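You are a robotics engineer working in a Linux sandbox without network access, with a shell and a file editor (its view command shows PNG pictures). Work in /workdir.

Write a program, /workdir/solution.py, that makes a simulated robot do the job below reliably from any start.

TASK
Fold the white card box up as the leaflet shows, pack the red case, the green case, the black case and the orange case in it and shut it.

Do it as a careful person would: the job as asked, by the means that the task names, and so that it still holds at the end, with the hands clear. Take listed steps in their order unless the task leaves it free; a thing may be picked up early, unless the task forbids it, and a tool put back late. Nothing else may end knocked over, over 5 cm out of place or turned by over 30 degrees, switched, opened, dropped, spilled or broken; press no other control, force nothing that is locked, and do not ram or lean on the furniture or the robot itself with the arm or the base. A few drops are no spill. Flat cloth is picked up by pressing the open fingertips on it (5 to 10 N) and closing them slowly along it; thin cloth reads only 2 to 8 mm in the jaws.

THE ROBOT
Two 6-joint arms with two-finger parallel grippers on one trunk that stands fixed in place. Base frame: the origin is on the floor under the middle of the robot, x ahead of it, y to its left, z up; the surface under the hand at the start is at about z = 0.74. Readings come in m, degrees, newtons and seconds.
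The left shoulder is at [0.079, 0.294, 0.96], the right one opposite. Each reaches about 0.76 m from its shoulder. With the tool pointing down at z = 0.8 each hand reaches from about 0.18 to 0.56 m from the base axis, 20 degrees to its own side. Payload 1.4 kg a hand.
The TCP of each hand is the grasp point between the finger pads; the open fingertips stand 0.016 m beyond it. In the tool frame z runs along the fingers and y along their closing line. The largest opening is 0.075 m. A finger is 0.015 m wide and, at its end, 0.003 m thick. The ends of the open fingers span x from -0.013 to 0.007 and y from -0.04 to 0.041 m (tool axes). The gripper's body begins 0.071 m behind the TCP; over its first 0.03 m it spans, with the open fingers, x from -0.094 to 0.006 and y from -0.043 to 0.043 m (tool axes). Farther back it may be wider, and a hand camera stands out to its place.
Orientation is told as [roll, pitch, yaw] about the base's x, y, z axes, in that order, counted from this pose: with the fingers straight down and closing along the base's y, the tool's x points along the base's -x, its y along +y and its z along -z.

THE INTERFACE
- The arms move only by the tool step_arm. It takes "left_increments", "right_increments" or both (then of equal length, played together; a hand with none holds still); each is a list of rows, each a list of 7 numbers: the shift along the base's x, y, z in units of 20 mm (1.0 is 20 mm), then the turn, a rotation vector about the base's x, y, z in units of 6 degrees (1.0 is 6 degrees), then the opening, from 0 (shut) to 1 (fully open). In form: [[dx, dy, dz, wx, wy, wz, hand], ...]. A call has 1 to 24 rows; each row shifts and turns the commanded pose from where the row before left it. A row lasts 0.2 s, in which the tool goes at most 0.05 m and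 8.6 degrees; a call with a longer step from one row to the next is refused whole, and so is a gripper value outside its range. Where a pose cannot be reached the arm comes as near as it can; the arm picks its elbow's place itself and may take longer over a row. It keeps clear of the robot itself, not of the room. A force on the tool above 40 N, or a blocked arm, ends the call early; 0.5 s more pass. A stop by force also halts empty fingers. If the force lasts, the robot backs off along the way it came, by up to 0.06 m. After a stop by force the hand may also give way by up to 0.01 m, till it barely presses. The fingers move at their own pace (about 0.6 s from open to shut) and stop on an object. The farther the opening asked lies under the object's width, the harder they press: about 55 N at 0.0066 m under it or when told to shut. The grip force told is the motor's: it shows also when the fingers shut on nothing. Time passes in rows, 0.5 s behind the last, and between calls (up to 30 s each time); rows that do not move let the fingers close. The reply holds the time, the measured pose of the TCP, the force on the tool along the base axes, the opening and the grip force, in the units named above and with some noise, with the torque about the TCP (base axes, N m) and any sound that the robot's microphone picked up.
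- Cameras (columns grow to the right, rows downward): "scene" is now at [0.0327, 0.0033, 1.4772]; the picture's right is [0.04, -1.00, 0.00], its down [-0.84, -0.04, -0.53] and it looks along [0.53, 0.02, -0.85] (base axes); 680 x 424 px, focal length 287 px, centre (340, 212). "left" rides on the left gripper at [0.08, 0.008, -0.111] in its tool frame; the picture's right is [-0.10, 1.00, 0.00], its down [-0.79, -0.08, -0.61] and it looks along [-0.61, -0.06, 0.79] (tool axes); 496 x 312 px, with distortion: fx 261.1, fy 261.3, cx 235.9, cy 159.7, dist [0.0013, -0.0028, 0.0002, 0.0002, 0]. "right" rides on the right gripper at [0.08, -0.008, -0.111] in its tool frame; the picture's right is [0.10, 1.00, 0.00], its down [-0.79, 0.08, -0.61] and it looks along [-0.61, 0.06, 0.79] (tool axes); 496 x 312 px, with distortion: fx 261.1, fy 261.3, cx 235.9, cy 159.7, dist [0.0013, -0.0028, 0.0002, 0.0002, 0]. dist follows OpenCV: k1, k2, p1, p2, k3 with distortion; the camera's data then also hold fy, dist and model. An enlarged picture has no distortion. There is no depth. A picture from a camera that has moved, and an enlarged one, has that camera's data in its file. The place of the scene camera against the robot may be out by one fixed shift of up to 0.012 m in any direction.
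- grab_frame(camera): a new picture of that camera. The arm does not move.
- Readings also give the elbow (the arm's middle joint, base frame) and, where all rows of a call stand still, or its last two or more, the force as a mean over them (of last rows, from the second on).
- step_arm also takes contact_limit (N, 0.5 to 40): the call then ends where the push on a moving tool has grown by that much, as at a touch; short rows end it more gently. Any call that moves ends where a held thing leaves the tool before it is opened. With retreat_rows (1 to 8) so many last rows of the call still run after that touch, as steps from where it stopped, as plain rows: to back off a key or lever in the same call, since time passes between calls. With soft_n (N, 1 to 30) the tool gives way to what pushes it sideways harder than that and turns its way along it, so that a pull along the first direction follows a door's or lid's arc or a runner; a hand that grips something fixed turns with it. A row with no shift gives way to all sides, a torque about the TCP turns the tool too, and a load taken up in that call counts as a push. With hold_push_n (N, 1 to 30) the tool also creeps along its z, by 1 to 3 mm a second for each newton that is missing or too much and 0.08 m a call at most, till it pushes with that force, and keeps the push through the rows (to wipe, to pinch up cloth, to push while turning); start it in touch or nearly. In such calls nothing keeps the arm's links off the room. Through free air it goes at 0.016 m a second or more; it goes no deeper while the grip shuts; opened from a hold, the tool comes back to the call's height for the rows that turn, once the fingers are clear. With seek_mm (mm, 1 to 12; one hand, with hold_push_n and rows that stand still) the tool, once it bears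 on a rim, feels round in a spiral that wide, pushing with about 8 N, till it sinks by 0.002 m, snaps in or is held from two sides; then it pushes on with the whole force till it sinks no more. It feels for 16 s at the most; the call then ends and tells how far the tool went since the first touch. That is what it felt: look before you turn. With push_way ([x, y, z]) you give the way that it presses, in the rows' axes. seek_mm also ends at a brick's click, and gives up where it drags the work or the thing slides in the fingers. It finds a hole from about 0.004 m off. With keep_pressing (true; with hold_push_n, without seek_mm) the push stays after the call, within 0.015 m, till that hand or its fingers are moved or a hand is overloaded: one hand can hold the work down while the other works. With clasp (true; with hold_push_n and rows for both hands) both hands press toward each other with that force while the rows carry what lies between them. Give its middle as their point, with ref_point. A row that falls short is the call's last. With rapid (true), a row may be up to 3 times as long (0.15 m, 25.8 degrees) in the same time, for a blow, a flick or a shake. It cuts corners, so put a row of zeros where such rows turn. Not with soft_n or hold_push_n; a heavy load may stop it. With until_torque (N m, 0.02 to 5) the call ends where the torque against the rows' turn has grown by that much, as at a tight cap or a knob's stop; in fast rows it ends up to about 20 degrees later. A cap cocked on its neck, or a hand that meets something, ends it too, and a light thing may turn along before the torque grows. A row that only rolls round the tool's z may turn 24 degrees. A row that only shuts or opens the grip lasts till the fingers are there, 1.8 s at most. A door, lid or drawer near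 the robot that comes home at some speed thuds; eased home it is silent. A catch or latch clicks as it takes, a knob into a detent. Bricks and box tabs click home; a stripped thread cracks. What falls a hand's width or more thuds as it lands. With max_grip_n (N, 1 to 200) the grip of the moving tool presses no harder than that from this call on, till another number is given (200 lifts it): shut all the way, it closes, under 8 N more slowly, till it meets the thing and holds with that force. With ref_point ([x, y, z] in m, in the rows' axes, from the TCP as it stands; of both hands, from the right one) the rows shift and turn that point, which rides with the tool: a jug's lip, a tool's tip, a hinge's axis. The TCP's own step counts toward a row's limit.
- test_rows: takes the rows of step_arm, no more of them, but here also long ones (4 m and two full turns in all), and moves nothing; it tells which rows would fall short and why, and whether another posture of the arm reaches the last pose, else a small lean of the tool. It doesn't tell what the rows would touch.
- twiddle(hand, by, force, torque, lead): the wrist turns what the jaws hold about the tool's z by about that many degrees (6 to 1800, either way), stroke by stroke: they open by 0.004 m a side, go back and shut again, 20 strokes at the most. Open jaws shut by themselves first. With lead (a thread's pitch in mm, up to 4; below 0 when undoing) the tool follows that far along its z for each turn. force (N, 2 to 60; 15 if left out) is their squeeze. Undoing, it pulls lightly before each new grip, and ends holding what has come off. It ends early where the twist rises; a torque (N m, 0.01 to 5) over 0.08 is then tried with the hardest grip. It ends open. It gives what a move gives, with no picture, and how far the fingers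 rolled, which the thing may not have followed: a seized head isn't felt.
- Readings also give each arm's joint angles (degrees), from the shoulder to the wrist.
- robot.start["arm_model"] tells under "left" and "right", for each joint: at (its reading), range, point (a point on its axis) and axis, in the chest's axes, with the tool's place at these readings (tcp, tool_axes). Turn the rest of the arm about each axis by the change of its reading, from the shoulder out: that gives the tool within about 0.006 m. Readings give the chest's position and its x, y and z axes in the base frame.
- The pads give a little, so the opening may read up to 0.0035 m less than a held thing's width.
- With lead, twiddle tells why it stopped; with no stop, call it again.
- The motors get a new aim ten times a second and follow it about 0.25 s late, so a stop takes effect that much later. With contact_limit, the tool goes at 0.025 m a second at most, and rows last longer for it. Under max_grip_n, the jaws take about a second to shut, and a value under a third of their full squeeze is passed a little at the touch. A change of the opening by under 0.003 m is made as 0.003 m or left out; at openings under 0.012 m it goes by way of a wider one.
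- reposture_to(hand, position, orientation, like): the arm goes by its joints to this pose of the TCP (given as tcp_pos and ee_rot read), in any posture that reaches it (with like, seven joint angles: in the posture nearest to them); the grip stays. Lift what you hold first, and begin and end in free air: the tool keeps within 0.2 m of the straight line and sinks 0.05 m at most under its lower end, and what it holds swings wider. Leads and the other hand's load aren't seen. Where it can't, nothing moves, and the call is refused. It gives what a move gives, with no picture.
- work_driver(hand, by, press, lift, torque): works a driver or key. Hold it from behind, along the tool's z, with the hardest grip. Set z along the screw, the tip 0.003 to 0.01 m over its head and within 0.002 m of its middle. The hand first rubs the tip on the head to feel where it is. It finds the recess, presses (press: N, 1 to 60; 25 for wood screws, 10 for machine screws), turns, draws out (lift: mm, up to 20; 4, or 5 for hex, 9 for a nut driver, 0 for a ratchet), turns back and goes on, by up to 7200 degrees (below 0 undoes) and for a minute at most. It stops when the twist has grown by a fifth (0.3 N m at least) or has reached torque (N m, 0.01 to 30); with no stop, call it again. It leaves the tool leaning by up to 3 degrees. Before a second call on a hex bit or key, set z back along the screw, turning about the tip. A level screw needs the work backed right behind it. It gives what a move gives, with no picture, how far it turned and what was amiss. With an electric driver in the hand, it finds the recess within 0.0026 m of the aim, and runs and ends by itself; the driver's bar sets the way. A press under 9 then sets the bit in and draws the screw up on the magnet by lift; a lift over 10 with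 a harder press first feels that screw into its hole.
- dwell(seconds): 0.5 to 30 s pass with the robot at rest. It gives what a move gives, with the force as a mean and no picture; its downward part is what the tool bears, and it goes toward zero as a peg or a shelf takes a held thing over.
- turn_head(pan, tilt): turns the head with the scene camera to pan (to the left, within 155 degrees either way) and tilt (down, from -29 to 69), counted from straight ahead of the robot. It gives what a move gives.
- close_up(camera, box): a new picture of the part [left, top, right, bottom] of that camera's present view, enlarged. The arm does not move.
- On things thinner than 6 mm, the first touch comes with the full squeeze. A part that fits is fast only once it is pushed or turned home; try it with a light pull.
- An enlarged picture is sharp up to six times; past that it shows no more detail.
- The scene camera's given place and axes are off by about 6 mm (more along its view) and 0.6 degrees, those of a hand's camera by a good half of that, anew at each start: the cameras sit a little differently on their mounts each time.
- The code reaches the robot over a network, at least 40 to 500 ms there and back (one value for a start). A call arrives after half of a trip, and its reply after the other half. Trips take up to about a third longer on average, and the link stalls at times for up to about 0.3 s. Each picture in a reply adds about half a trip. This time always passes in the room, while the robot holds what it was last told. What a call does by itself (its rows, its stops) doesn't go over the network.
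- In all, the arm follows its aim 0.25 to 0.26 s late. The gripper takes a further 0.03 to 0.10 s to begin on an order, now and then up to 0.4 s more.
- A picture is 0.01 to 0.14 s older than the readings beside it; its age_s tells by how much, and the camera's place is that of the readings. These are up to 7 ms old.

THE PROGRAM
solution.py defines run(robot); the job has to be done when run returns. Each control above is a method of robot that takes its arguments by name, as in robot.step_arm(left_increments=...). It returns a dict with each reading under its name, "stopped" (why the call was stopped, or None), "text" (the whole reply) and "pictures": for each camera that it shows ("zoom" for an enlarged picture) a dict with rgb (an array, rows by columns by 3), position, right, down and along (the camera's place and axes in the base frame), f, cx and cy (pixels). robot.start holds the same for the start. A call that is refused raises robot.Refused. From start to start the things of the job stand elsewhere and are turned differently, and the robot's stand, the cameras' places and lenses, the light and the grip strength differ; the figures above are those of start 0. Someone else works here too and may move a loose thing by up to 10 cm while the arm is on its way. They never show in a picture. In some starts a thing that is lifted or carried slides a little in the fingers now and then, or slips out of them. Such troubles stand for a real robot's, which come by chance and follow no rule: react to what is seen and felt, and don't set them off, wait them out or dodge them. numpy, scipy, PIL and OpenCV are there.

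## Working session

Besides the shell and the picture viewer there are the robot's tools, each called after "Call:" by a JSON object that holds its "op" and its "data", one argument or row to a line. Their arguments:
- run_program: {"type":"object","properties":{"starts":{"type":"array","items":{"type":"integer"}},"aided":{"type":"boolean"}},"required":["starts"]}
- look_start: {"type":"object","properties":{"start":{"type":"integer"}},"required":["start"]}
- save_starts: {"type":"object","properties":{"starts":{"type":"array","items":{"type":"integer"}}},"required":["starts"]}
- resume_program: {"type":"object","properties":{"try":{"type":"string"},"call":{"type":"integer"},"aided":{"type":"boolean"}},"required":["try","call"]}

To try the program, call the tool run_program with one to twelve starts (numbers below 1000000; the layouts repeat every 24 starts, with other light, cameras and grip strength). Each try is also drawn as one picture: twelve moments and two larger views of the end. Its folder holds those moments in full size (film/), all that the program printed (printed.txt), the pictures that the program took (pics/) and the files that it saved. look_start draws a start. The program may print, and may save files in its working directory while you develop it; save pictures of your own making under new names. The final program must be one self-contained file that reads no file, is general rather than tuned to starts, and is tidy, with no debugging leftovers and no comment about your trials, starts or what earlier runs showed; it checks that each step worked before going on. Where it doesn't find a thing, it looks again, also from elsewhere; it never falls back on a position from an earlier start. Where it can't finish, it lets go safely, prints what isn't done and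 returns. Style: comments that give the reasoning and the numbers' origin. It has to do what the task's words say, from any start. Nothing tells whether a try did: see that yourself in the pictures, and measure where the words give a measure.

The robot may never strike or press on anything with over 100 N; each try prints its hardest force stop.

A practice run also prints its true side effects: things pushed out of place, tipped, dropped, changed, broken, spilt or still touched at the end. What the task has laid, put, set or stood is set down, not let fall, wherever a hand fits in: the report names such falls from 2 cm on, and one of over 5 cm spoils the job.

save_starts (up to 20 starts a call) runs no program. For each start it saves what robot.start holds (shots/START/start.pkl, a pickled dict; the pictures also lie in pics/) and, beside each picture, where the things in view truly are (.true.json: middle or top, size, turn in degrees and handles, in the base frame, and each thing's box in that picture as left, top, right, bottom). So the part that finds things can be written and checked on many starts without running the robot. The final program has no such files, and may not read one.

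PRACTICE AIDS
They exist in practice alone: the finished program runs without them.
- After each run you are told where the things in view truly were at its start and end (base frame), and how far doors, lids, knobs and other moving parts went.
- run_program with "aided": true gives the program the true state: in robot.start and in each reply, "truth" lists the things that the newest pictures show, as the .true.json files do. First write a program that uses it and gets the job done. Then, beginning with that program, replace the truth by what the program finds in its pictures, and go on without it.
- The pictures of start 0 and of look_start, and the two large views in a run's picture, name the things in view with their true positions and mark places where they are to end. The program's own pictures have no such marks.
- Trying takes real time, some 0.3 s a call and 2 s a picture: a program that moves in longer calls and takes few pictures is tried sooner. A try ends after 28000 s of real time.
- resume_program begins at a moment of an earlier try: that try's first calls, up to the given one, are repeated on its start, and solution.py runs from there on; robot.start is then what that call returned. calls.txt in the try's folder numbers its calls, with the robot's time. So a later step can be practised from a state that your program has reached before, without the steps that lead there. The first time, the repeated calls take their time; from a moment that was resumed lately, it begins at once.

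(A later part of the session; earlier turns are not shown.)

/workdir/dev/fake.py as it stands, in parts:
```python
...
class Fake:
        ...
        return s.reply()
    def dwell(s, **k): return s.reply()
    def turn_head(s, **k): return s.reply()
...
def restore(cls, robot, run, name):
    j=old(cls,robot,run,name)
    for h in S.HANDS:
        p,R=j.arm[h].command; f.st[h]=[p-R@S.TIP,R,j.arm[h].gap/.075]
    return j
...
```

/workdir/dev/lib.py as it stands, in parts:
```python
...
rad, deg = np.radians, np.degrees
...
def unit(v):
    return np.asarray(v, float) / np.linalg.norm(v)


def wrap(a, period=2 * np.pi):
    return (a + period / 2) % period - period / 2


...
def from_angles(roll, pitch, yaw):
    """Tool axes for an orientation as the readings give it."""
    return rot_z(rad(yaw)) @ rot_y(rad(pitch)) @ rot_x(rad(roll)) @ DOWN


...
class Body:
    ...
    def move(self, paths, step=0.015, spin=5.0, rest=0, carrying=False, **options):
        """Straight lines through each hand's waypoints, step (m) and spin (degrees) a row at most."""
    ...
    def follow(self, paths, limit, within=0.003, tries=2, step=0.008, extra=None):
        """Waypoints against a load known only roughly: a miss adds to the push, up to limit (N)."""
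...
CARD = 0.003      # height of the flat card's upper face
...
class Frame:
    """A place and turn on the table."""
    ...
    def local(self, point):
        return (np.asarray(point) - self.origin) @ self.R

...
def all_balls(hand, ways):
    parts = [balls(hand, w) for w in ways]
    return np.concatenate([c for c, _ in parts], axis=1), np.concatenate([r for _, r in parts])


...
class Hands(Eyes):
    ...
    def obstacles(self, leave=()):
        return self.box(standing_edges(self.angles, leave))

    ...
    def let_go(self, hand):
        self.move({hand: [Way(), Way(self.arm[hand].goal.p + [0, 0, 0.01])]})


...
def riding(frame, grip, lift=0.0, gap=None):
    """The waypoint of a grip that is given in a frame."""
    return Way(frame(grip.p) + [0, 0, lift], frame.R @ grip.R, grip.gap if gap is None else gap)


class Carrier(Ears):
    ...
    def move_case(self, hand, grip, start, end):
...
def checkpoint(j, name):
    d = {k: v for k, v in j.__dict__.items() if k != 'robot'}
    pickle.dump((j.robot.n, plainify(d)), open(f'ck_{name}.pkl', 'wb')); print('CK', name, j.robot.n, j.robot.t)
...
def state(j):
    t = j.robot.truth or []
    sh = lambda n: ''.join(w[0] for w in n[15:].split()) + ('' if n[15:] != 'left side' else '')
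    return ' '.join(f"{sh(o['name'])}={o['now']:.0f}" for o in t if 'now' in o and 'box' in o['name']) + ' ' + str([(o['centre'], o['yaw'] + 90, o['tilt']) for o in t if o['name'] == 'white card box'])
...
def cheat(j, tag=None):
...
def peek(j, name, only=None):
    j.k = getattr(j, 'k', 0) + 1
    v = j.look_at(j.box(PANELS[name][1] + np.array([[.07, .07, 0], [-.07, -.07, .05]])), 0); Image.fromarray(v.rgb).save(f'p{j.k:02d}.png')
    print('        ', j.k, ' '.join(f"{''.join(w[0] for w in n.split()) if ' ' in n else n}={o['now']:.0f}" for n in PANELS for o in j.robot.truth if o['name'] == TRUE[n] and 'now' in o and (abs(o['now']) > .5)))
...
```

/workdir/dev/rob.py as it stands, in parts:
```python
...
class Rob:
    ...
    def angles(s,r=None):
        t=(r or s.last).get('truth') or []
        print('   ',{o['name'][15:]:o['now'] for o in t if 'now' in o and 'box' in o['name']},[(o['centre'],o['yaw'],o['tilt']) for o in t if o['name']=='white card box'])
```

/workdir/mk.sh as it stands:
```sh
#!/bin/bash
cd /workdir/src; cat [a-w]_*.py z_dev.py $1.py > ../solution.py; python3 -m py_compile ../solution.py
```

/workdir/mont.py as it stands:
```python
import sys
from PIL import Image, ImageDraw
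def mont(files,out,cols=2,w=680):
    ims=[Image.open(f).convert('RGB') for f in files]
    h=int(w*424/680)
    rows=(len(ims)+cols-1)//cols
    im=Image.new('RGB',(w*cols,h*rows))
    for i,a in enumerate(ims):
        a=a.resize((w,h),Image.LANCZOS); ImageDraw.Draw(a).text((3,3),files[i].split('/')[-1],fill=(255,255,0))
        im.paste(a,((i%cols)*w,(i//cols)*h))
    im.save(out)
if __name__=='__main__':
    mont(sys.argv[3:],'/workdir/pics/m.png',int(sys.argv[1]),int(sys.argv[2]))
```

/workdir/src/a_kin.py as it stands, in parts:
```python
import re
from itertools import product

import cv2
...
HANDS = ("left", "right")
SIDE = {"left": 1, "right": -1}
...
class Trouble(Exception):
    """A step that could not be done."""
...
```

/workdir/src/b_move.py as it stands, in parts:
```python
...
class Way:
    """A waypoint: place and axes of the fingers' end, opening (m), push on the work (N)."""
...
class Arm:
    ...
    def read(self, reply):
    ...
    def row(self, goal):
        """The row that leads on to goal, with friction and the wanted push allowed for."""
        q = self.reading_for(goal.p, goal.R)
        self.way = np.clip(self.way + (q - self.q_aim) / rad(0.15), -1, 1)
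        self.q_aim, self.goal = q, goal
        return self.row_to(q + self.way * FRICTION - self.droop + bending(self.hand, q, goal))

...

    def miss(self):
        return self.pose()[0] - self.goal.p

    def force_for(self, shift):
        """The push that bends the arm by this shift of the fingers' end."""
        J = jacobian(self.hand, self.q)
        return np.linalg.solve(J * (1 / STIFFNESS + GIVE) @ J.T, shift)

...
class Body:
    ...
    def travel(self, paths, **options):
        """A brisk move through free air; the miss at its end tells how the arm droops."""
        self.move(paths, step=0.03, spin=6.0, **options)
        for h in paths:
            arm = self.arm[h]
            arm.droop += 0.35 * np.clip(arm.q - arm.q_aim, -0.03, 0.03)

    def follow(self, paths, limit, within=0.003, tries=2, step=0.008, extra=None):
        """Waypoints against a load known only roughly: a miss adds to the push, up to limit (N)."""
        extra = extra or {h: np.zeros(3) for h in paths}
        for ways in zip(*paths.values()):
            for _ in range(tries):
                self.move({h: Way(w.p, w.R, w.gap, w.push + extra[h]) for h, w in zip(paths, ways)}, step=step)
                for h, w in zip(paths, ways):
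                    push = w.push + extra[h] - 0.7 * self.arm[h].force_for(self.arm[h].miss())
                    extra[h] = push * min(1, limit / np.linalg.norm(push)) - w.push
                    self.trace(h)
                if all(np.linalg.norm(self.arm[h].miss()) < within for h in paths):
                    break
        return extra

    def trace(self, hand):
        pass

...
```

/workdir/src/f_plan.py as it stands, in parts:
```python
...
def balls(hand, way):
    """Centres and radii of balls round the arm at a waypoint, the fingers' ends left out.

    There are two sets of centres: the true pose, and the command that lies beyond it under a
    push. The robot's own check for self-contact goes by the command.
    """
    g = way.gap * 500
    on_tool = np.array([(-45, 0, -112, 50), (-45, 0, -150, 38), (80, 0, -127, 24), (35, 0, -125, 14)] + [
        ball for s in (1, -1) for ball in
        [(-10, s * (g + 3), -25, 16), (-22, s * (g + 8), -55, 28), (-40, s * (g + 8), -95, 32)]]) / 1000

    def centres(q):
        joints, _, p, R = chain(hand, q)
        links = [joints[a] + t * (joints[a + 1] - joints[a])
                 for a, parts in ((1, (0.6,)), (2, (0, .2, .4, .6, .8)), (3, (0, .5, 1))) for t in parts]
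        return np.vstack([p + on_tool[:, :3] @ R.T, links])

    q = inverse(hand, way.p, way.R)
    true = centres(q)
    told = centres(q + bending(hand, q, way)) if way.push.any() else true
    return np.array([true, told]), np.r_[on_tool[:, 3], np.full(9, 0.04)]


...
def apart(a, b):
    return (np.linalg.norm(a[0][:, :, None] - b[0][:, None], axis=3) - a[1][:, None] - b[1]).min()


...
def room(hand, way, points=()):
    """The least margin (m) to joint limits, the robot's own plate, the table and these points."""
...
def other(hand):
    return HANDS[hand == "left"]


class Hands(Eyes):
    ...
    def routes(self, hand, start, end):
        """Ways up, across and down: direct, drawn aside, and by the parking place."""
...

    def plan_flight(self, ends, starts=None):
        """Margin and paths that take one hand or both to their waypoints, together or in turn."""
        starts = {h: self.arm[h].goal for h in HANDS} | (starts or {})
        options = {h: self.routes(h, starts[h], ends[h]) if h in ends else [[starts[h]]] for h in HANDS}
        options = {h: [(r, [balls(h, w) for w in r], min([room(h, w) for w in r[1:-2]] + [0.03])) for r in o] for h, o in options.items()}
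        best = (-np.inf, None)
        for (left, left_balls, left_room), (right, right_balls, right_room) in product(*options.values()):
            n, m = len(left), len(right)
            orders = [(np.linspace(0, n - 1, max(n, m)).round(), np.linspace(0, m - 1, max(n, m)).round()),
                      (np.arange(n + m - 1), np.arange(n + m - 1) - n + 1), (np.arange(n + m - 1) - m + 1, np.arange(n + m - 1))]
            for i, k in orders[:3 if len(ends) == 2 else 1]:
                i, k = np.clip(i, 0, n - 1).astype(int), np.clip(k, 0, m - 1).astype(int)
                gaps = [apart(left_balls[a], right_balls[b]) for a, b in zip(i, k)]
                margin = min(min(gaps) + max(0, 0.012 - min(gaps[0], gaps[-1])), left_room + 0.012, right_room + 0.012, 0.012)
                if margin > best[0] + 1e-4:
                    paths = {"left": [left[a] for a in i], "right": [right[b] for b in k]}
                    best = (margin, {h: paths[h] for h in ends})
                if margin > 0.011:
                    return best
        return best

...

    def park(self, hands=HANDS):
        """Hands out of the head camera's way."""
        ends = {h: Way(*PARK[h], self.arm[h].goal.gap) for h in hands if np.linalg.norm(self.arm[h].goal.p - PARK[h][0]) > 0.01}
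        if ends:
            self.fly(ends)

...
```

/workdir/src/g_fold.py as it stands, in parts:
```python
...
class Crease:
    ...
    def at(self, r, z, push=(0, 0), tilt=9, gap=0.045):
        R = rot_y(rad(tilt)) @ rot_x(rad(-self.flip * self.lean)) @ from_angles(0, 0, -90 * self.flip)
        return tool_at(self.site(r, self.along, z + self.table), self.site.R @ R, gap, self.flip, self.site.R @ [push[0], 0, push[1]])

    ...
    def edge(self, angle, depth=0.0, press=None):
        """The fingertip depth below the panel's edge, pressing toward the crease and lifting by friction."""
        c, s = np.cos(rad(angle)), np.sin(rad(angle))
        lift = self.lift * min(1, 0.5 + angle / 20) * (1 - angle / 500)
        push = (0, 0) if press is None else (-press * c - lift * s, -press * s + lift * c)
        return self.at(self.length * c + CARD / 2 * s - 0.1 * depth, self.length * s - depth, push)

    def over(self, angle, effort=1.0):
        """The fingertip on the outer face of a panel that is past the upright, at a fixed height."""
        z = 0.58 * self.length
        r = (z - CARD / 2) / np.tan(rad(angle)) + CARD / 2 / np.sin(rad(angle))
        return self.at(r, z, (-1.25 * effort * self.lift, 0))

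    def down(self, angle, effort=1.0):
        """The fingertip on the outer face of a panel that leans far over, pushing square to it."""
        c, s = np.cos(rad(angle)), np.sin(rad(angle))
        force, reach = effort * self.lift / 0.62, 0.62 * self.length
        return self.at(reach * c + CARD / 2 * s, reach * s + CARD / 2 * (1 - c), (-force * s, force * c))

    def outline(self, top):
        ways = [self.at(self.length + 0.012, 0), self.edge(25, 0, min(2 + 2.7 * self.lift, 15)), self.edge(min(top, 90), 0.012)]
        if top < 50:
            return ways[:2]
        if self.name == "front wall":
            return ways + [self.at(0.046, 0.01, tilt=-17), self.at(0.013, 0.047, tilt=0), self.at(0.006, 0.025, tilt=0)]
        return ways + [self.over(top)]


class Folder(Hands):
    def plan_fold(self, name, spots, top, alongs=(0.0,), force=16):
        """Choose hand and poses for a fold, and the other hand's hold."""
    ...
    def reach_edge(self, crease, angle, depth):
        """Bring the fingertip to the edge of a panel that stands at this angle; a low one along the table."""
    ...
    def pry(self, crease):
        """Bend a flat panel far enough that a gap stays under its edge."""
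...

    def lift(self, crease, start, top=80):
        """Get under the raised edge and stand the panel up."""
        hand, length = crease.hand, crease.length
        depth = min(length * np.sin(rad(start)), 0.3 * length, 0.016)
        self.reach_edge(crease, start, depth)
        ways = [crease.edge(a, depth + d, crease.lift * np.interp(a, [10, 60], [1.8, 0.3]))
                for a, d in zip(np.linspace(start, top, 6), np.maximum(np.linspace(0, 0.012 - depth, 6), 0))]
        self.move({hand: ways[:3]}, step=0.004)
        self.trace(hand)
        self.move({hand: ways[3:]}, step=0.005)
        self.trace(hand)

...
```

```bash
cd /workdir && python3 - <<'E'
s=open('src/f_plan.py').read()
a=s.index("    def plan_flight(self"); b=s.index("    def park(self")
s=s[:a]+'''    def flights(self, ends):
        """Paths that take one hand or both to their waypoints, together or in turn: the roomiest first."""
        options = {h: self.routes(h, self.arm[h].goal, ends[h]) if h in ends else [[self.arm[h].goal]] for h in HANDS}
        options = [[(r, [balls(h, w) for w in r], min([room(h, w) for w in r[1:-2]] + [0.0])) for r in o] for h, o in options.items()]
        found = []
        for (left, left_balls, left_room), (right, right_balls, right_room) in product(*options):
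            n, m = len(left), len(right)
            orders = [(np.linspace(0, n - 1, max(n, m)).round(), np.linspace(0, m - 1, max(n, m)).round()),
                      (np.arange(n + m - 1), np.arange(n + m - 1) - n + 1), (np.arange(n + m - 1) - m + 1, np.arange(n + m - 1))]
            for i, k in orders[:3 if len(ends) == 2 else 1]:
                i, k = np.clip(i, 0, n - 1).astype(int), np.clip(k, 0, m - 1).astype(int)
                gaps = [apart(left_balls[a], right_balls[b]) for a, b in zip(i[::2], k[::2])]
                tight = np.sum(np.maximum(0.05 - np.array(gaps), 0) ** 2)
                paths = {"left": [left[a] for a in i], "right": [right[b] for b in k]}
                found.append((10 * tight - left_room - right_room + 2e-4 * len(i), {h: paths[h] for h in ends}))
        return [paths for _, paths in sorted(found, key=lambda option: option[0])]

    def allowed(self, paths, then=None):
        """Ask the robot whether it would pass through these poses, each hand 3 mm nearer to the other."""
        rows = {}
        for h in paths:
            count = min(len(paths[h]), 24 - len(then[h]) if then else 24)
            ways = [paths[h][i] for i in np.linspace(0, len(paths[h]) - 1, count).round().astype(int)] + (then[h] if then else [])
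            rows[h + "_increments"] = self.arm[h].trial_rows(ways, [0, -0.003 * SIDE[h] * bool(then), 0])
        try:
            text = self.robot.test_rows(**rows)["text"]
        except self.robot.Refused as e:
            print(e)
            return False
        if "fall short" in text: print('      ', text[:20], text[text.index('('):][:80])
        return "fall short" not in text

    def plan_flight(self, ends, then=None, tries=8):
        return next((paths for paths in self.flights(ends)[:tries] if self.allowed(paths, then)), None)

    def fly(self, ends):
        paths = self.plan_flight(ends)
        if paths is None:
            raise Trouble("no free way for the arms")
        self.travel(paths)

'''+s[b:]
s=s.replace("np.full(9, 0.04)]","np.array([40, 50, 40, 40, 45, 55, 55, 55, 55]) / 1000]")
open('src/f_plan.py','w').write(s)
s=open('src/b_move.py').read()
s=s.replace('''    def miss(self):''','''    def trial_rows(self, ways, shift):
        """The rows for these waypoints, with nothing changed in the arm's state."""
        twin = copy(self)
        return [twin.row(Way(w.p + shift, w.R, w.gap, w.push)) for w in ways]

    def miss(self):''')
open('src/b_move.py','w').write(s)
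s=open('src/a_kin.py').read()
s=s.replace("import re\n","import re\nfrom copy import copy\n")
open('src/a_kin.py','w').write(s)
s=open('dev/fake.py').read()
s=s.replace("    def dwell(","    def test_rows(s, **k): return dict(text='every row is in reach')\n    def dwell(")
open('dev/fake.py','w').write(s)
E
./mk.sh x1 && python3 dev/fake.py | grep -v '^    '
```

```text
right wing 0.028316322134839037 left -1 0 [0.13 0.03 0.  ] [ 0.3   0.17 -0.94]
  pry 11.387448680351909 -0.07215236831847882 [-75.46   3.22] [ 0.19 -0.26  0.02]
left wing 0.025138032827234223 left 1 0 [ 0.13 -0.04  0.  ] [ 0.17  0.57 -0.8 ]
  pry 11.387448680351909 -1.8175456197329076 [-81.41  40.76] [-1.57  0.75 -2.17]
flap 0.026267794092266584 left 1 0 [0.13 0.05 0.  ] [-0.04  0.42 -0.91]
  pry 15 -4.222432591136638 [-40.54   7.94] [-0.91  0.15 -1.26]
CK wings 373 150.20000000000002
```

Call:
{"op": "resume_program", "data": {
  "try": "048_start11",
  "call": 305,
  "aided": true
}}

```text
start 11: the program ran to its end; ended at 788 s after 97 calls; force stops 0; side effects: none; picture: runs/056_start11/film.png
truly, at the start (base frame, m): white card box middle [0.408, -0.022, 0.741], turned -95.0 degrees; red case middle [0.374, 0.252, 0.749], turned 41.0 degrees; white card box inside top [0.41, -0.022, 0.743], turned -95.0 degrees; green case middle [0.328, 0.166, 0.749], turned -9.0 degrees; black case middle [0.371, -0.205, 0.749], turned 134.0 degrees; orange case middle [0.516, -0.233, 0.749], turned -113.0 degrees; white card box left front ear middle [0.332, 0.093, 0.741], turned to -0.0 degrees (shut 90.0, open 0.0); white card box left side middle [0.417, 0.086, 0.741], turned to 0.0 degrees (shut 90.0, open 0.0); white card box wall top middle [0.3, -0.013, 0.741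], turned to -0.0 degrees (shut 90.0, open 0.0); white card box right front ear middle [0.315, -0.123, 0.741], turned to -0.0 degrees (shut 90.0, open 0.0); white card box front wall middle [0.325, -0.015, 0.741], turned to -0.0 degrees (shut 90.0, open 0.0); white card box inner wall middle [0.276, -0.011, 0.741], turned to 0.0 degrees (shut 90.0, open 0.0); white card box right side middle [0.4, -0.13, 0.741], turned to 0.0 degrees (shut 90.0, open 0.0); white card box left back ear middle [0.499, 0.079, 0.741], turned to 0.0 degrees (shut 90.0, open 0.0); slim brass core middle [0.34, -0.33, 0.751], turned -90.0 degrees; white card box back wall middle [0.491, -0.028, 0.741], turned to -0.0 degrees (shut 90.0, open 0.0)
truly, at the end (base frame, m): white card box middle [0.361, 0.029, 0.742], turned -3.0 degrees; red case middle [0.408, 0.354, 0.749], turned -1.0 degrees; white card box inside top [0.361, 0.031, 0.743], turned -3.0 degrees; green case middle [0.329, 0.357, 0.749], turned -1.0 degrees; black case middle [0.269, -0.268, 0.749], turned -1.0 degrees; orange case middle [0.516, -0.233, 0.749], turned -113.0 degrees; stout brass core middle [0.34, -0.39, 0.751], turned -90.0 degrees; slim brass core middle [0.34, -0.33, 0.751], turned -90.0 degrees; pressure plate middle [0.325, -0.5, 0.744], turned -90.0 degrees; white card box lid flap middle [0.37, 0.245, 0.759], turned to 96.4 degrees (shut 90.0, open 0.0); yellow mould half middle [0.43, -0.36, 0.748], turned -90.0 degrees; white card box left lid wing middle [0.275, 0.197, 0.753], turned to 45.1 degrees (shut 90.0, open 0.0); mould clamp middle [0.46, -0.5, 0.776], turned -90.0 degrees; thumb nut middle [0.34, -0.615, 0.747], turned -90.0 degrees; white card box lid middle [0.368, 0.19, 0.742],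 turned to 0.1 degrees (shut 90.0, open 0.0); brass sprue bush middle [0.52, -0.36, 0.762], turned -90.0 degrees
truly, parts that move: white card box left front ear turns from 90 (shut) to 0 (open) degrees: -0 at the start, -0 to -0 on the way, -0 at the end; white card box left side turns from 90 (shut) to 0 (open) degrees: 0 at the start, 0 to 88.7 on the way, 88.7 at the end; white card box wall top turns from 90 (shut) to 0 (open) degrees: -0 at the start, -0 to 81.6 on the way, 81.5 at the end; white card box right front ear turns from 90 (shut) to 0 (open) degrees: -0 at the start, -0 to 89.5 on the way, 89.5 at the end; white card box front wall turns from 90 (shut) to 0 (open) degrees: -0 at the start, -0 to 89.4 on the way, 89.4 at the end; white card box inner wall turns from 90 (shut) to 0 (open) degrees: 0 at the start, 0 to 97.4 on the way, 97.4 at the end; white card box right side turns from 90 (shut) to 0 (open) degrees: 0 at the start, 0 to 88.7 on the way, 88.6 at the end; white card box left back ear turns from 90 (shut) to 0 (open) degrees: 0 at the start, 0 to 80.2 on the way, 80.2 at the end
032827234223 left 1 0 [ 0.13 -0.04  0.  ] [ 0.17  0.57 -0.8 ]
  pry 11.387448680351909 -1.5006488366337 [41.38 -0.58] [13.74 -1.97  8.9 ]
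      12 [40.21  6.17] 10 [13.32 -1.27  3.22]
      18 [38.88  8.7 ] 15 [12.3  -0.43  0.63]
      24 [37.66 11.82] 20 [11.92 -0.22  0.76]
      30 [36.02 14.37] 25 [11.08  0.29 -0.31]
      36 [33.78 17.43] 31 [10.66  0.32  1.02]
         6 iw=97 flap=6 ls=89 lbe=80 lw=15 rs=89 rbe=79 rw=96
    l [175.  91.  13.] miss [ 2.  5. -1.] push [-0.  -4.5  0.5] load [ 0.2  4.8 -0.4] 44.3
    l [175.  88.  17.] miss [ 2. 21. -6.] push [-0.  -3.1 -0.5] load [-1.   4.3 -2.5] 44.3
         7 iw=97 flap=6 ls=89 lbe=80 lw=44 rs=89 rbe=79 rw=96
    l [175.  89.  15.] miss [ 2. 32. -6.] push [-0.  -4.3  0. ] load [-0.5  7.5  1.1] 44.6
    l [176.  75.  12.] miss [ 3. 29. -8.] push [ 0.4 -6.1 -3.8] load [-0.9  8.2  2.6] 44.3
    l [177.  66.   6.] miss [ 4. 25. -6.] push [ 0.8 -5.6 -3.2] load [-0.6  7.9  5.1] 44.6
         8 iw=97 flap=6 ls=89 lbe=80 lw=85 rs=89 rbe=79 rw=96
         9 iw=97 flap=6 ls=89 lbe=80 lw=80 rs=89 rbe=79 rw=96
         10 iw=97 flap=6 ls=89 lbe=80 lw=61 rs=89 rbe=79 rw=96
> left wing 736 (0.3651, 0.0328, 88.3 deg) 0 ls=90 lfe=90 rs=90 rfe=90 rbe=79 fw=90 wt=90 iw=90 lbe=80 flap=6 lw=45 rw=95
flap 0.02636293992113139 left 1 0 [0.13 0.04 0.  ] [ 0.17  0.3  -0.94]
  pry 15 -2.549034887293633 [38.05 -0.13] [15.92  0.12  1.67]
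      12 [35.   12.86] 22 [16.82  0.2   1.69]
      18 [34.05 14.63] 25 [16.72  0.17  2.26]
      24 [33.76 14.53] 25 [16.47  0.1   2.51]
      30 [18.1  21.67] 39 [13.99  0.16  4.34]
         11 iw=97 flap=72 ls=89 lbe=80 lw=45 rs=89 rbe=79 rw=96
    l [199.  -1.  15.] miss [-22.  -1.   1.] push [-6.9  0.   0.7] load [ 2.4 -0.1 -1.3] 44.3
    l [190.  -2.  23.] miss [-11.  -2.   0.] push [-4.7  0.  -0.8] load [ 2.7 -0.1  2. ] 44.3
         12 iw=97 flap=111 ls=89 lbe=80 lw=45 rs=89 rbe=79 rw=96
    l [173.  -3.  25.] miss [-18.  -3.   4.] push [-6.7  0.   0. ] load [ 3.6 -0.   1.6] 44.3
    l [167.  -3.  17.] miss [-14.  -3.  -2.] push [-3.6  0.1 -6. ] load [ 1.2 -0.   5. ] 43.9
    l [179.  -2.   9.] miss [ 4. -2. -3.] push [ 1.7  0.2 -6.2] load [-0.9 -0.4  6.4] 43.9
         13 iw=97 flap=162 ls=89 lbe=80 lw=45 rs=89 rbe=79 rw=96
         14 iw=97 flap=172 ls=89 lbe=80 lw=45 rs=89 rbe=79 rw=96
         15 iw=97 flap=96 ls=89 lbe=80 lw=45 rs=89 rbe=79 rw=96
> flap 788 (0.3651, 0.0328, 87.3 deg) 0 ls=90 lfe=90 rs=90 rfe=90 rbe=79 fw=90 wt=90 iw=90 lbe=80 flap=96 lw=45 rw=95
CK wings 402 787.5
```

```bash
cd /workdir && python3 mont.py 2 680 runs/056_start11/p0[6-9].png; ls runs/056_start11/film
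```

```text
00_617s.png
01_617s.png
02_650s.png
03_650s.png
04_684s.png
05_684s.png
06_723s.png
07_723s.png
08_761s.png
09_761s.png
10_788s.png
11_788s.png
```

View /workdir/pics/m.png

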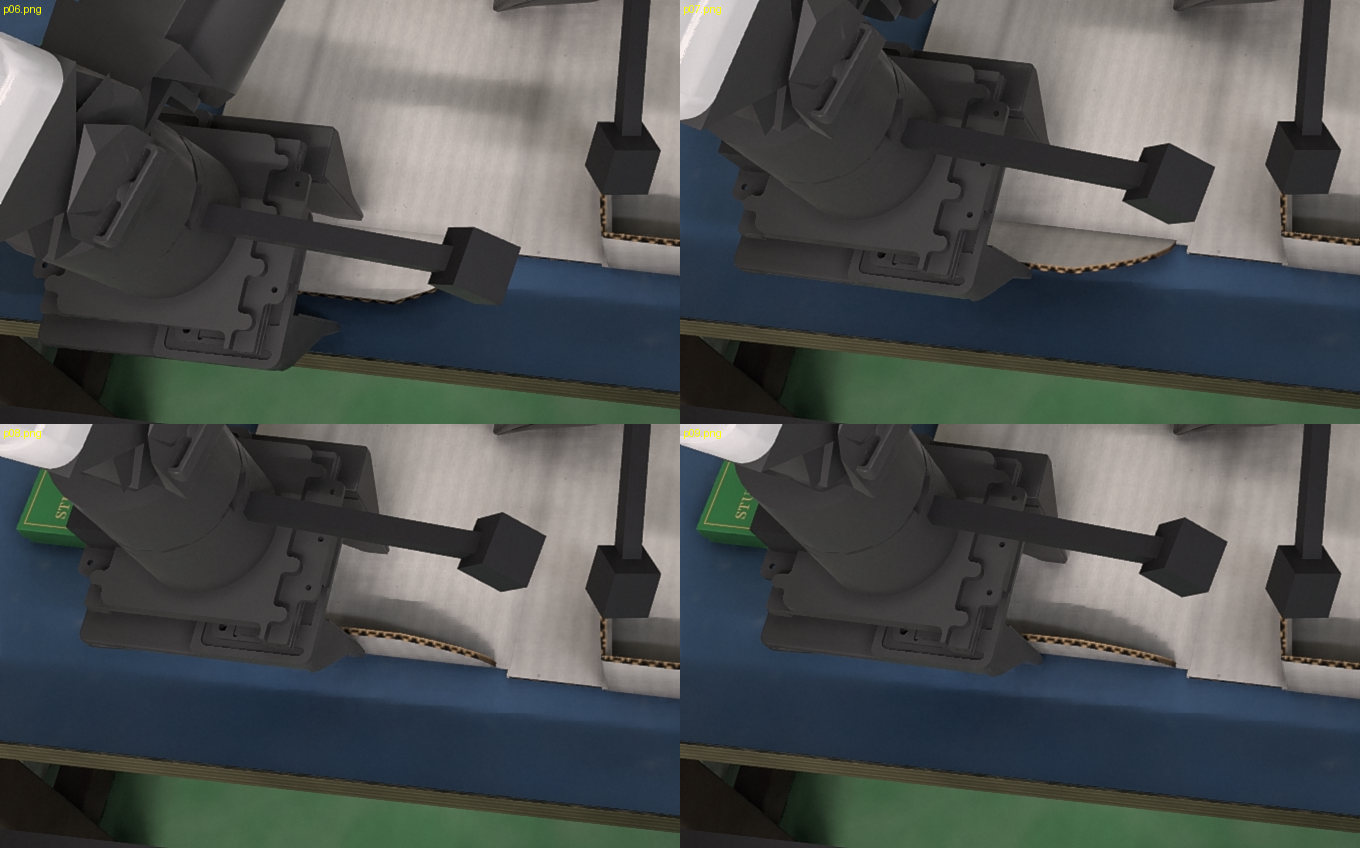

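```bash
cd /workdir && python3 - <<'E'
s=open('src/g_fold.py').read()
a=s.index("    def lift(self")
s=s[:a]+'''    def bend(self, crease, start, top):
        """Get under the raised edge, push the panel on to top degrees, and ease it back.

        Let go at once, the panel snaps back and loses some of its set.
        """
        hand, length = crease.hand, crease.length
        depth = min(length * np.sin(rad(start)), 0.35 * length)
        self.reach_edge(crease, start, depth)
        ways = [crease.edge(a, max(depth, min(0.35 * length, 0.012)), crease.lift * np.interp(a, [10, 60], [1.8, 0.3]))
                for a in (30, 50, 70) if a > start + 5]
        ways += [crease.over(a) for a in (95, 120)] + [crease.down(a) for a in (135, 158) if a <= top]
        self.follow({hand: ways}, 3 * crease.lift + 2, within=0.004, tries=3, step=0.005)
        back = [crease.down(130, 0.5), crease.over(100, 0.2), crease.over(60, 0)]
        if top > 170:
            self.move({hand: crease.down(top, 2.2)}, step=0.003)
            back.insert(0, crease.down(160, 0.7))
        self.peek(crease.name)
        self.move({hand: back}, step=0.003)
'''
open('src/g_fold.py','w').write(s)
E
cat > src/x1.py <<'E'
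def run(robot):
    j = restore(Roller, robot, 56, 'wings'); j.k = 0
    for name, spots in (('left wing', [(.135, -0.03), (.135, 0), (.17, -.03)]),):
        score, c, hold = j.plan_fold(name, spots, 135, force=22)
        a = j.angles[name]
        j.hold(other(c.hand), hold, c.at(c.length * np.cos(rad(a)) + .012, .025))
        j.bend(c, a, 180)
        j.let_go(other(c.hand)); j.angles[name] = 95; j.park(); cheat(j, name)
    checkpoint(j, 'wings')
    for name, hand, u, v in (('green', 'left', .023, .03), ('red', 'left', .023, -.03), ('black', 'right', -.019, .03), ('orange', 'right', -.019, -.03)):
        ends = [Frame(*j.box(u, v, 0)[:2], j.box.yaw + k * np.pi / 2) for k in range(4)]
        for e in ends: e.origin = e.origin + [0, 0, CARD]
        best = (-1,)
        for q in range(4):
            for pitch in (0, -15, -30, 15):
                grip = Way((0, 0, 0.006), from_angles(0, pitch, 90 * q), 0.062)
                first = room(hand, riding(j.cases[name], grip))
                for e in ends:
                    w = riding(e, grip, 0, .05)
                    if abs(w.R[:, 1] @ j.box.R[:, 1]) < .9: continue
                    sc = min(first, room(hand, w, j.obstacles()), .01) - 1e-4 * abs(pitch)
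                    best = max(best, (sc, grip, e, q, pitch), key=lambda o: o[0])
        print(name, best[0], best[3:])
        j.move_case(hand, best[1], j.cases[name], best[2])
        j.park([hand]); cheat(j, name); print(j.box.local(j.cases[name].origin) * 1000, deg(wrap(j.cases[name].yaw - j.box.yaw, np.pi / 2)))
    checkpoint(j, 'packed')
E
./mk.sh x1 && python3 dev/fake.py | grep -v '^    '
```

```text
CK wings 428 51.39999999999999
green 0.01 (0, 0)
[326.32  47.52   0.  ] 1.700000000000047
red 0.01 (0, 0)
[327.05 -31.53   0.  ] 1.700000000000047
black 0.01 (0, 0)
[-300.81   78.02    0.  ] 1.700000000000047
orange 0.01 (1, 0)
[-254.21 -167.06    0.  ] -20.299999999999958
CK packed 476 147.79999999999995
```

Call:
{"op": "resume_program", "data": {
  "try": "056_start11",
  "call": 402,
  "aided": true
}}

```text
start 11: the program ran to its end; ended at 949 s after 81 calls; force stops 0; side effects: none; picture: runs/057_start11/film.png
truly, at the start (base frame, m): white card box middle [0.408, -0.022, 0.741], turned -95.0 degrees; red case middle [0.374, 0.252, 0.749], turned 41.0 degrees; white card box inside top [0.41, -0.022, 0.743], turned -95.0 degrees; green case middle [0.328, 0.166, 0.749], turned -9.0 degrees; black case middle [0.371, -0.205, 0.749], turned 134.0 degrees; orange case middle [0.516, -0.233, 0.749], turned -113.0 degrees; white card box left front ear middle [0.332, 0.093, 0.741], turned to -0.0 degrees (shut 90.0, open 0.0); white card box left side middle [0.417, 0.086, 0.741], turned to 0.0 degrees (shut 90.0, open 0.0); white card box wall top middle [0.3, -0.013, 0.741], turned to -0.0 degrees (shut 90.0, open 0.0); white card box right front ear middle [0.315, -0.123, 0.741], turned to -0.0 degrees (shut 90.0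, open 0.0); white card box front wall middle [0.325, -0.015, 0.741], turned to -0.0 degrees (shut 90.0, open 0.0); white card box inner wall middle [0.276, -0.011, 0.741], turned to 0.0 degrees (shut 90.0, open 0.0); white card box right side middle [0.4, -0.13, 0.741], turned to 0.0 degrees (shut 90.0, open 0.0); white card box left back ear middle [0.499, 0.079, 0.741], turned to 0.0 degrees (shut 90.0, open 0.0); slim brass core middle [0.34, -0.33, 0.751], turned -90.0 degrees; white card box back wall middle [0.491, -0.028, 0.741], turned to -0.0 degrees (shut 90.0, open 0.0)
truly, at the end (base frame, m): white card box middle [0.361, 0.029, 0.741], turned -3.0 degrees; red case middle [0.393, 0.057, 0.752], turned -94.0 degrees; white card box inside top [0.361, 0.031, 0.743], turned -3.0 degrees; green case middle [0.333, 0.061, 0.752], turned -94.0 degrees; black case middle [0.33, 0.017, 0.752], turned 87.0 degrees; orange case middle [0.388, 0.007, 0.752], turned -3.0 degrees; stout brass core middle [0.34, -0.39, 0.751], turned -90.0 degrees; slim brass core middle [0.34, -0.33, 0.751], turned -90.0 degrees; pressure plate middle [0.325, -0.5, 0.744], turned -90.0 degrees; yellow mould half middle [0.43, -0.36, 0.748], turned -90.0 degrees; white card box lid flap middle [0.37, 0.245, 0.759], turned to 96.4 degrees (shut 90.0, open 0.0); white card box left lid wing middle [0.279, 0.197, 0.756], turned to 64.8 degrees (shut 90.0, open 0.0); mould clamp middle [0.46, -0.5, 0.776], turned -90.0 degrees; thumb nut middle [0.34, -0.615, 0.747], turned -90.0 degrees; white card box lid middle [0.368, 0.19, 0.742], turned to 0.0 degrees (shut 90.0, open 0.0); brass sprue bush middle [0.52, -0.36, 0.762], turned -90.0 degrees
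truly, parts that move: white card box left front ear turns from 90 (shut) to 0 (open) degrees: -0 at the start, -0 to -0 on the way, -0 at the end; white card box left side turns from 90 (shut) to 0 (open) degrees: 0 at the start, 0 to 88.7 on the way, 88.6 at the end; white card box wall top turns from 90 (shut) to 0 (open) degrees: -0 at the start, -0 to 81.6 on the way, 81.5 at the end; white card box right front ear turns from 90 (shut) to 0 (open) degrees: -0 at the start, -0 to 89.5 on the way, 89.5 at the end; white card box front wall turns from 90 (shut) to 0 (open) degrees: -0 at the start, -0 to 89.4 on the way, 89.4 at the end; white card box inner wall turns from 90 (shut) to 0 (open) degrees: 0 at the start, 0 to 97.4 on the way, 97.4 at the end; white card box right side turns from 90 (shut) to 0 (open) degrees: 0 at the start, 0 to 88.7 on the way, 88.6 at the end; white card box left back ear turns from 90 (shut) to 0 (open) degrees: 0 at the start, 0 to 80.2 on the way, 80.2 at the end
.3
    l [175.  63.  22.] miss [ 2.  3. -1.] push [-0.7 -4.9 -0.2] load [1.4 5.8 2.4] 44.3
    l [172.  43.  27.] miss [-1. -9.  3.] push [-0.9 -5.1 -0.5] load [1.7 5.7 3.9] 44.3
    l [167.   9.  38.] miss [ -6. -43.  14.] push [-0.9 -4.6 -0.8] load [0.1 0.8 0.6] 43.9
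    l [172.  41.  28.] miss [ -1. -11.   5.] push [1.  0.7 4.5] load [0.5 0.5 2.4] 43.9
    l [175.  58.  18.] miss [ 2. 11. -3.] push [ 0.7  1.4 -0.8] load [0.3 0.4 3.8] 43.9
    l [176.  53.  18.] miss [ 3.  7. -3.] push [ 0.5  0.7 -0.4] load [0.4 0.6 3.3] 43.9
    l [175.  50.  19.] miss [ 2.  4. -2.] push [0.3 0.4 0.1] load [0.2 0.4 1.3] 43.9
    l [176.  62.   8.] miss [ 3. 20. -6.] push [ 0.3  2.3 -0.2] load [ 0.3 -0.1  1.6] 43.9
    l [174.  51.  11.] miss [ 1. 10. -3.] push [0.4 1.3 1.2] load [0.3 0.5 1.8] 43.9
    l [173.  45.  12.] miss [ 0.  4. -2.] push [0.4 0.7 1.5] load [0.  0.4 1. ] 43.9
         1 iw=97 flap=96 ls=89 lbe=80 lw=67 rs=89 rbe=79 rw=96
> left wing 841 (0.3651, 0.0328, 87.3 deg) 0 ls=90 lfe=90 rs=90 rfe=90 rbe=79 fw=90 wt=90 iw=90 lbe=80 flap=96 lw=65 rw=95
CK wings 431 841.2
green 0.01 (0, 0)
    l [325.  47.   7.] miss [-2. -1.  1.] push [0. 0. 0.] load [-0.3 -0.1  0.7] 37.4
    l [22. 30. 25.] miss [-1.  0.  1.] push [0. 0. 0.] load [-0.1  0.1  0. ] 37.4
> green 867 (0.3651, 0.0328, 87.3 deg) 0 ls=90 lfe=90 rs=90 rfe=90 rbe=79 fw=90 wt=90 iw=90 lbe=80 flap=96 lw=65 rw=95
[30.84 29.59  0.  ] -1.29999999999997
red 0.01 (0, 0)
    l [327. -31.   5.] miss [-1.  1. -1.] push [0. 0. 0.] load [-0.1  0.  -0.5] 37.4
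    l [ 23. -31.  25.] miss [-0. -1.  1.] push [0. 0. 0.] load [ 0.  -0.  -0.1] 37.4
> red 893 (0.3651, 0.0328, 87.3 deg) 0 ls=90 lfe=90 rs=90 rfe=90 rbe=79 fw=90 wt=90 iw=90 lbe=80 flap=96 lw=65 rw=95
[ 29.67 -30.54   0.  ] -1.29999999999997
black 0.01 (0, 0)
    r [-301.   82.    4.] miss [-1.  4. -2.] push [0. 0. 0.] load [-0.1  0.6 -4. ] 37.1
    r [-18.  29.  23.] miss [ 1. -1. -1.] push [0. 0. 0.] load [ 0.1 -0.2 -0.3] 37.1
> black 917 (0.3651, 0.0328, 87.3 deg) 0 ls=90 lfe=90 rs=90 rfe=90 rbe=79 fw=90 wt=90 iw=90 lbe=80 flap=96 lw=65 rw=95
[-13.25  30.51   0.  ] -0.29999999999998134
orange 0.01 (1, 0)
    r [-254. -166.    3.] miss [ 0.  1. -3.] push [0. 0. 0.] load [-0.1  0.1 -0.3] 37.4
    r [-19. -32.  24.] miss [ 0. -2.  0.] push [0. 0. 0.] load [ 0.  -0.3 -0.8] 37.4
> orange 948 (0.3651, 0.0328, 87.3 deg) 0 ls=90 lfe=90 rs=90 rfe=90 rbe=79 fw=90 wt=90 iw=90 lbe=80 flap=96 lw=65 rw=95
[-20.51 -27.9    0.  ] -0.2999999999999559
CK packed 483 948.3
```

```bash
cd /workdir && head -22 runs/057_start11/printed.txt | cut -c1-110; python3 mont.py 2 680 runs/057_start11/p01.png runs/057_start11/orange.png
```

```text
    l [175.  70.  22.] miss [ 2. -2. -1.] push [-0.  -3.2  0. ] load [ 0.2  2.8 -0.6] 44.3
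    l [175.  65.  23.] miss [ 2.  5. -1.] push [ 0.1 -3.7  1.9] load [0.6 4.7 0.3] 44.3
    l [174.  65.  23.] miss [ 1.  5. -1.] push [-0.3 -4.3  0.8] load [1.  5.4 1.8] 44.3
    l [175.  63.  22.] miss [ 2.  3. -1.] push [-0.7 -4.9 -0.2] load [1.4 5.8 2.4] 44.3
    l [172.  43.  27.] miss [-1. -9.  3.] push [-0.9 -5.1 -0.5] load [1.7 5.7 3.9] 44.3
    l [167.   9.  38.] miss [ -6. -43.  14.] push [-0.9 -4.6 -0.8] load [0.1 0.8 0.6] 43.9
    l [172.  41.  28.] miss [ -1. -11.   5.] push [1.  0.7 4.5] load [0.5 0.5 2.4] 43.9
    l [175.  58.  18.] miss [ 2. 11. -3.] push [ 0.7  1.4 -0.8] load [0.3 0.4 3.8] 43.9
    l [176.  53.  18.] miss [ 3.  7. -3.] push [ 0.5  0.7 -0.4] load [0.4 0.6 3.3] 43.9
    l [175.  50.  19.] miss [ 2.  4. -2.] push [0.3 0.4 0.1] load [0.2 0.4 1.3] 43.9
    l [176.  62.   8.] miss [ 3. 20. -6.] push [ 0.3  2.3 -0.2] load [ 0.3 -0.1  1.6] 43.9
    l [174.  51.  11.] miss [ 1. 10. -3.] push [0.4 1.3 1.2] load [0.3 0.5 1.8] 43.9
    l [173.  45.  12.] miss [ 0.  4. -2.] push [0.4 0.7 1.5] load [0.  0.4 1. ] 43.9
         1 iw=97 flap=96 ls=89 lbe=80 lw=67 rs=89 rbe=79 rw=96
> left wing 841 (0.3651, 0.0328, 87.3 deg) 0 ls=90 lfe=90 rs=90 rfe=90 rbe=79 fw=90 wt=90 iw=90 lbe=80 flap=96
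CK wings 431 841.2
green 0.01 (0, 0)
    l [325.  47.   7.] miss [-2. -1.  1.] push [0. 0. 0.] load [-0.3 -0.1  0.7] 37.4
    l [22. 30. 25.] miss [-1.  0.  1.] push [0. 0. 0.] load [-0.1  0.1  0. ] 37.4
> green 867 (0.3651, 0.0328, 87.3 deg) 0 ls=90 lfe=90 rs=90 rfe=90 rbe=79 fw=90 wt=90 iw=90 lbe=80 flap=96 lw=
[30.84 29.59  0.  ] -1.29999999999997
red 0.01 (0, 0)
```

View /workdir/pics/m.png

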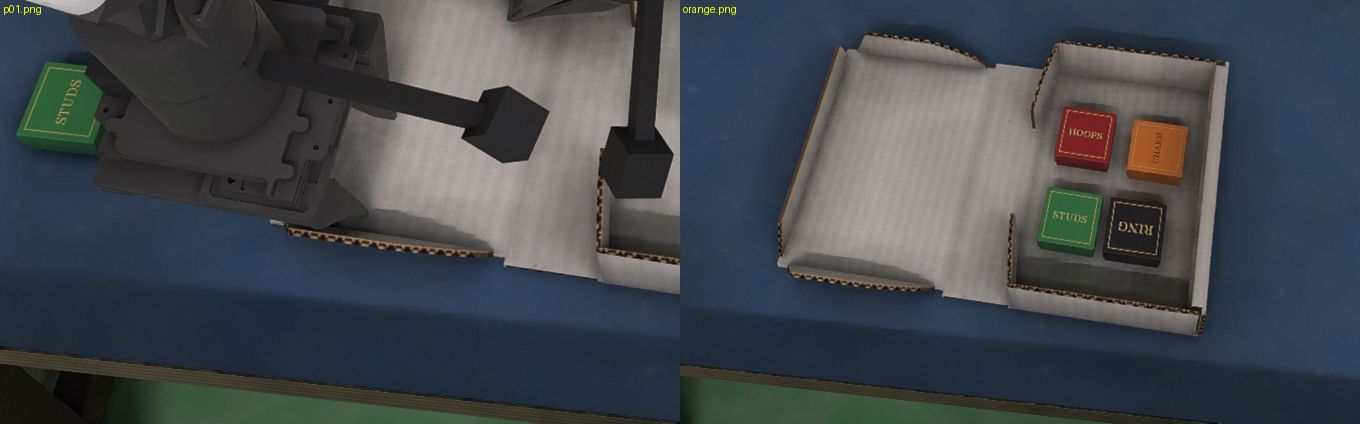

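```bash
cd /workdir && python3 - <<'E'
s=open('src/b_move.py').read()
a=s.index("    def follow(self"); b=s.index("    def trace(self")
s=s[:a]+'''    def follow(self, hand, ways, within=0.004, step=0.005, most=2.5):
        """Waypoints against a load known only roughly: lag or lead along the push changes its size."""
        arm, effort = self.arm[hand], 1.0
        for way in ways:
            size, direction = np.linalg.norm(way.push), unit(way.push)
            for _ in range(3):
                self.move({hand: Way(way.p, way.R, way.gap, effort * way.push)}, step=step)
                self.trace(hand)
                lag = -arm.miss() @ direction
                effort = np.clip(effort + 0.7 * arm.force_for(lag * direction) @ direction / size, 0, most)
                if abs(lag) < within or lag < 0 < effort - 0.3:
                    break
            if abs(lag) > 0.02:
                raise Trouble("the fingertip has lost the panel" if lag < 0 else "the panel doesn't give way")

'''+s[b:]
open('src/b_move.py','w').write(s)
s=open('src/g_fold.py').read()
s=s.replace('''[crease.over(a) for a in (95, 120)] + [crease.down(a) for a in (135, 158) if a <= top]
        self.follow({hand: ways}, 3 * crease.lift + 2, within=0.004, tries=3, step=0.005)
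        back = [crease.down(130, 0.5), crease.over(100, 0.2), crease.over(60, 0)]''','''[crease.down(a) for a in (92, 114, 136, 158) if a < top + 5]
        self.follow(hand, ways)
        back = [crease.down(130, 0.5), crease.down(100, 0.2), crease.down(60, 0)]''')
s=s.replace("return ways + [self.over(top)]","return ways + [self.down(top)]")
a=s.index("    def over(self"); b=s.index("    def down(self")
s=s[:a]+s[b:]
open('src/g_fold.py','w').write(s)
E
cat > src/k_lid.py <<'E'


# ---------------------------------------------------------------- the lid

class Hinge(Crease):
    """The back wall and the lid as one long panel, pushed by the shut fingers' side."""

    def __init__(self, box, hand, flip, lean, along):
        super().__init__(box, "back wall", hand, flip, lean, along)
        self.length, self.lift = 0.1585, 1.35

    def at(self, r, z, push=(0, 0), tilt=22):
        return super().at(r, z, push, tilt, 0.0)

    def on_lid(self, slope, force=2.2, short=0.0):
        """The fingertips on the lid, 15 mm from its front edge; slope is its angle to the table."""
        c, s = np.cos(rad(slope)), np.sin(rad(slope))
        steep = rad(np.interp(slope, [10, 50, 90], [90, 58, 15]))
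        force = force / np.sin(steep + rad(slope))
        return self.at(short - 0.097 * c + 0.0035 * s, 0.0445 + 0.097 * s + 0.0015 * c,
                       (-force * np.cos(steep), -force * np.sin(steep)), np.interp(slope, [0, 60], [10, 22]))


class Closer(Roller):
    def paddles(self, hand, yaws, force):
        """Poses of the shut fingers with their sloping edge across the top of the front wall."""
        for v, yaw, pitch, roll in product((-0.06, -0.03, 0, 0.03, 0.06), yaws, (24, 34), (-15, 0, 15)):
            R = self.box.R @ from_angles(roll, pitch, yaw)
            way = Way(self.box(-0.055, v, 0.046) - R @ [-0.014, 0, -0.008], R, 0.0, (0, 0, -force))
            if room(hand, way) > 0.004:
                yield way, 1e-4 * (abs(roll) + 0.3 * abs(wrap(yaw, 180)))
E
cat > src/x1.py <<'E'
def run(robot):
    j = restore(Closer, robot, 57, 'packed'); j.k = 0
    for name, spots in (('left wing', [(.135, -0.03), (.135, 0), (.17, -.03)]),):
        score, c, hold = j.plan_fold(name, spots, 135, force=22)
        a = j.angles[name]
        j.hold(other(c.hand), hold, c.at(c.length * np.cos(rad(a)) + .012, .025))
        j.bend(c, a, 180)
        j.let_go(other(c.hand)); j.angles[name] = 95; j.park(); cheat(j, name)
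    checkpoint(j, 'ready')
    opts = []
    for flip, lean, along in product((1, -1), (0, 12, -12), (0, .03, -.03)):
        c = Hinge(j.box, 'left', flip, lean, along)
        ways = [c.at(c.length + .012, .01), c.edge(45, .015, 2), c.on_lid(90), c.on_lid(50), c.on_lid(35)]
        m = min(min(room('left', w) for w in ways + [c.on_lid(0, 20)]), .015)
        if m > 0:
            B = all_balls('left', ways)
            for hold, cost in j.paddles('right', (135, 150, 165, 180, 195, 210, 225), 22):
                opts.append((m + min(apart(balls('right', hold), B), .04) - cost - 2e-4 * abs(lean) - .2 * abs(along), c, hold, ways))
    opts.sort(key=lambda o: -o[0])
    for sc, c, hold, ways in opts[:10]:
        print(sc, c.flip, c.lean, c.along, j.box.local(hold.p), hold.R[:, 2] @ j.box.R)
        paths = j.plan_flight({'left': ways[0], 'right': Way(hold.p + [0, 0, .012], hold.R, 0)}, {'left': ways, 'right': [hold] * len(ways)}, 2)
        if paths: break
    j.travel(paths)
    j.move({'right': [Way(hold.p, hold.R), hold]}, step=.005); j.trace('right')
    j.pry(c); j.peek('back wall')
    j.reach_edge(c, 9, .02)
    j.follow('left', [c.edge(a, .018, c.lift * np.interp(a, [10, 60], [2.2, 0.4])) for a in (20, 35, 50, 65, 80)], step=.008); j.peek('back wall')
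    for s in (88, 70, 55, 40):
        j.follow('left', [c.on_lid(s, short=.002)], step=.008); j.peek('back wall')
    j.let_go('right'); j.move({'right': Way(j.arm['right'].goal.p + j.box.R @ [-.06, 0, .03])}); j.peek('back wall')
    checkpoint(j, 'half')
    for s in (28, 18, 10, 3):
        j.move({'left': c.on_lid(s, short=.004)}, step=.005); j.trace('left'); j.peek('back wall')
    for f in (6, 12, 18):
        j.move({'left': c.on_lid(0, f)}, step=.005); j.trace('left'); j.peek('back wall')
    j.let_go('left'); j.move({'left': Way(j.arm['left'].goal.p + [0, 0, .05])}); j.peek('back wall')
    j.park(); cheat(j, 'end')
E
./mk.sh x1 && python3 dev/fake.py 2>&1 | grep -v '^    ' | tail
```

```text
CK ready 504 50.099999999999994
0.05215 1 0 0 [-0.04  0.04  0.05] [ 0.56  0.2  -0.8 ]
  pry 5.6450000000000005 -3.9305053468995377 [132.62   3.01] [-0.88  0.2  -1.36]
CK half 531 95.50000000000006
```

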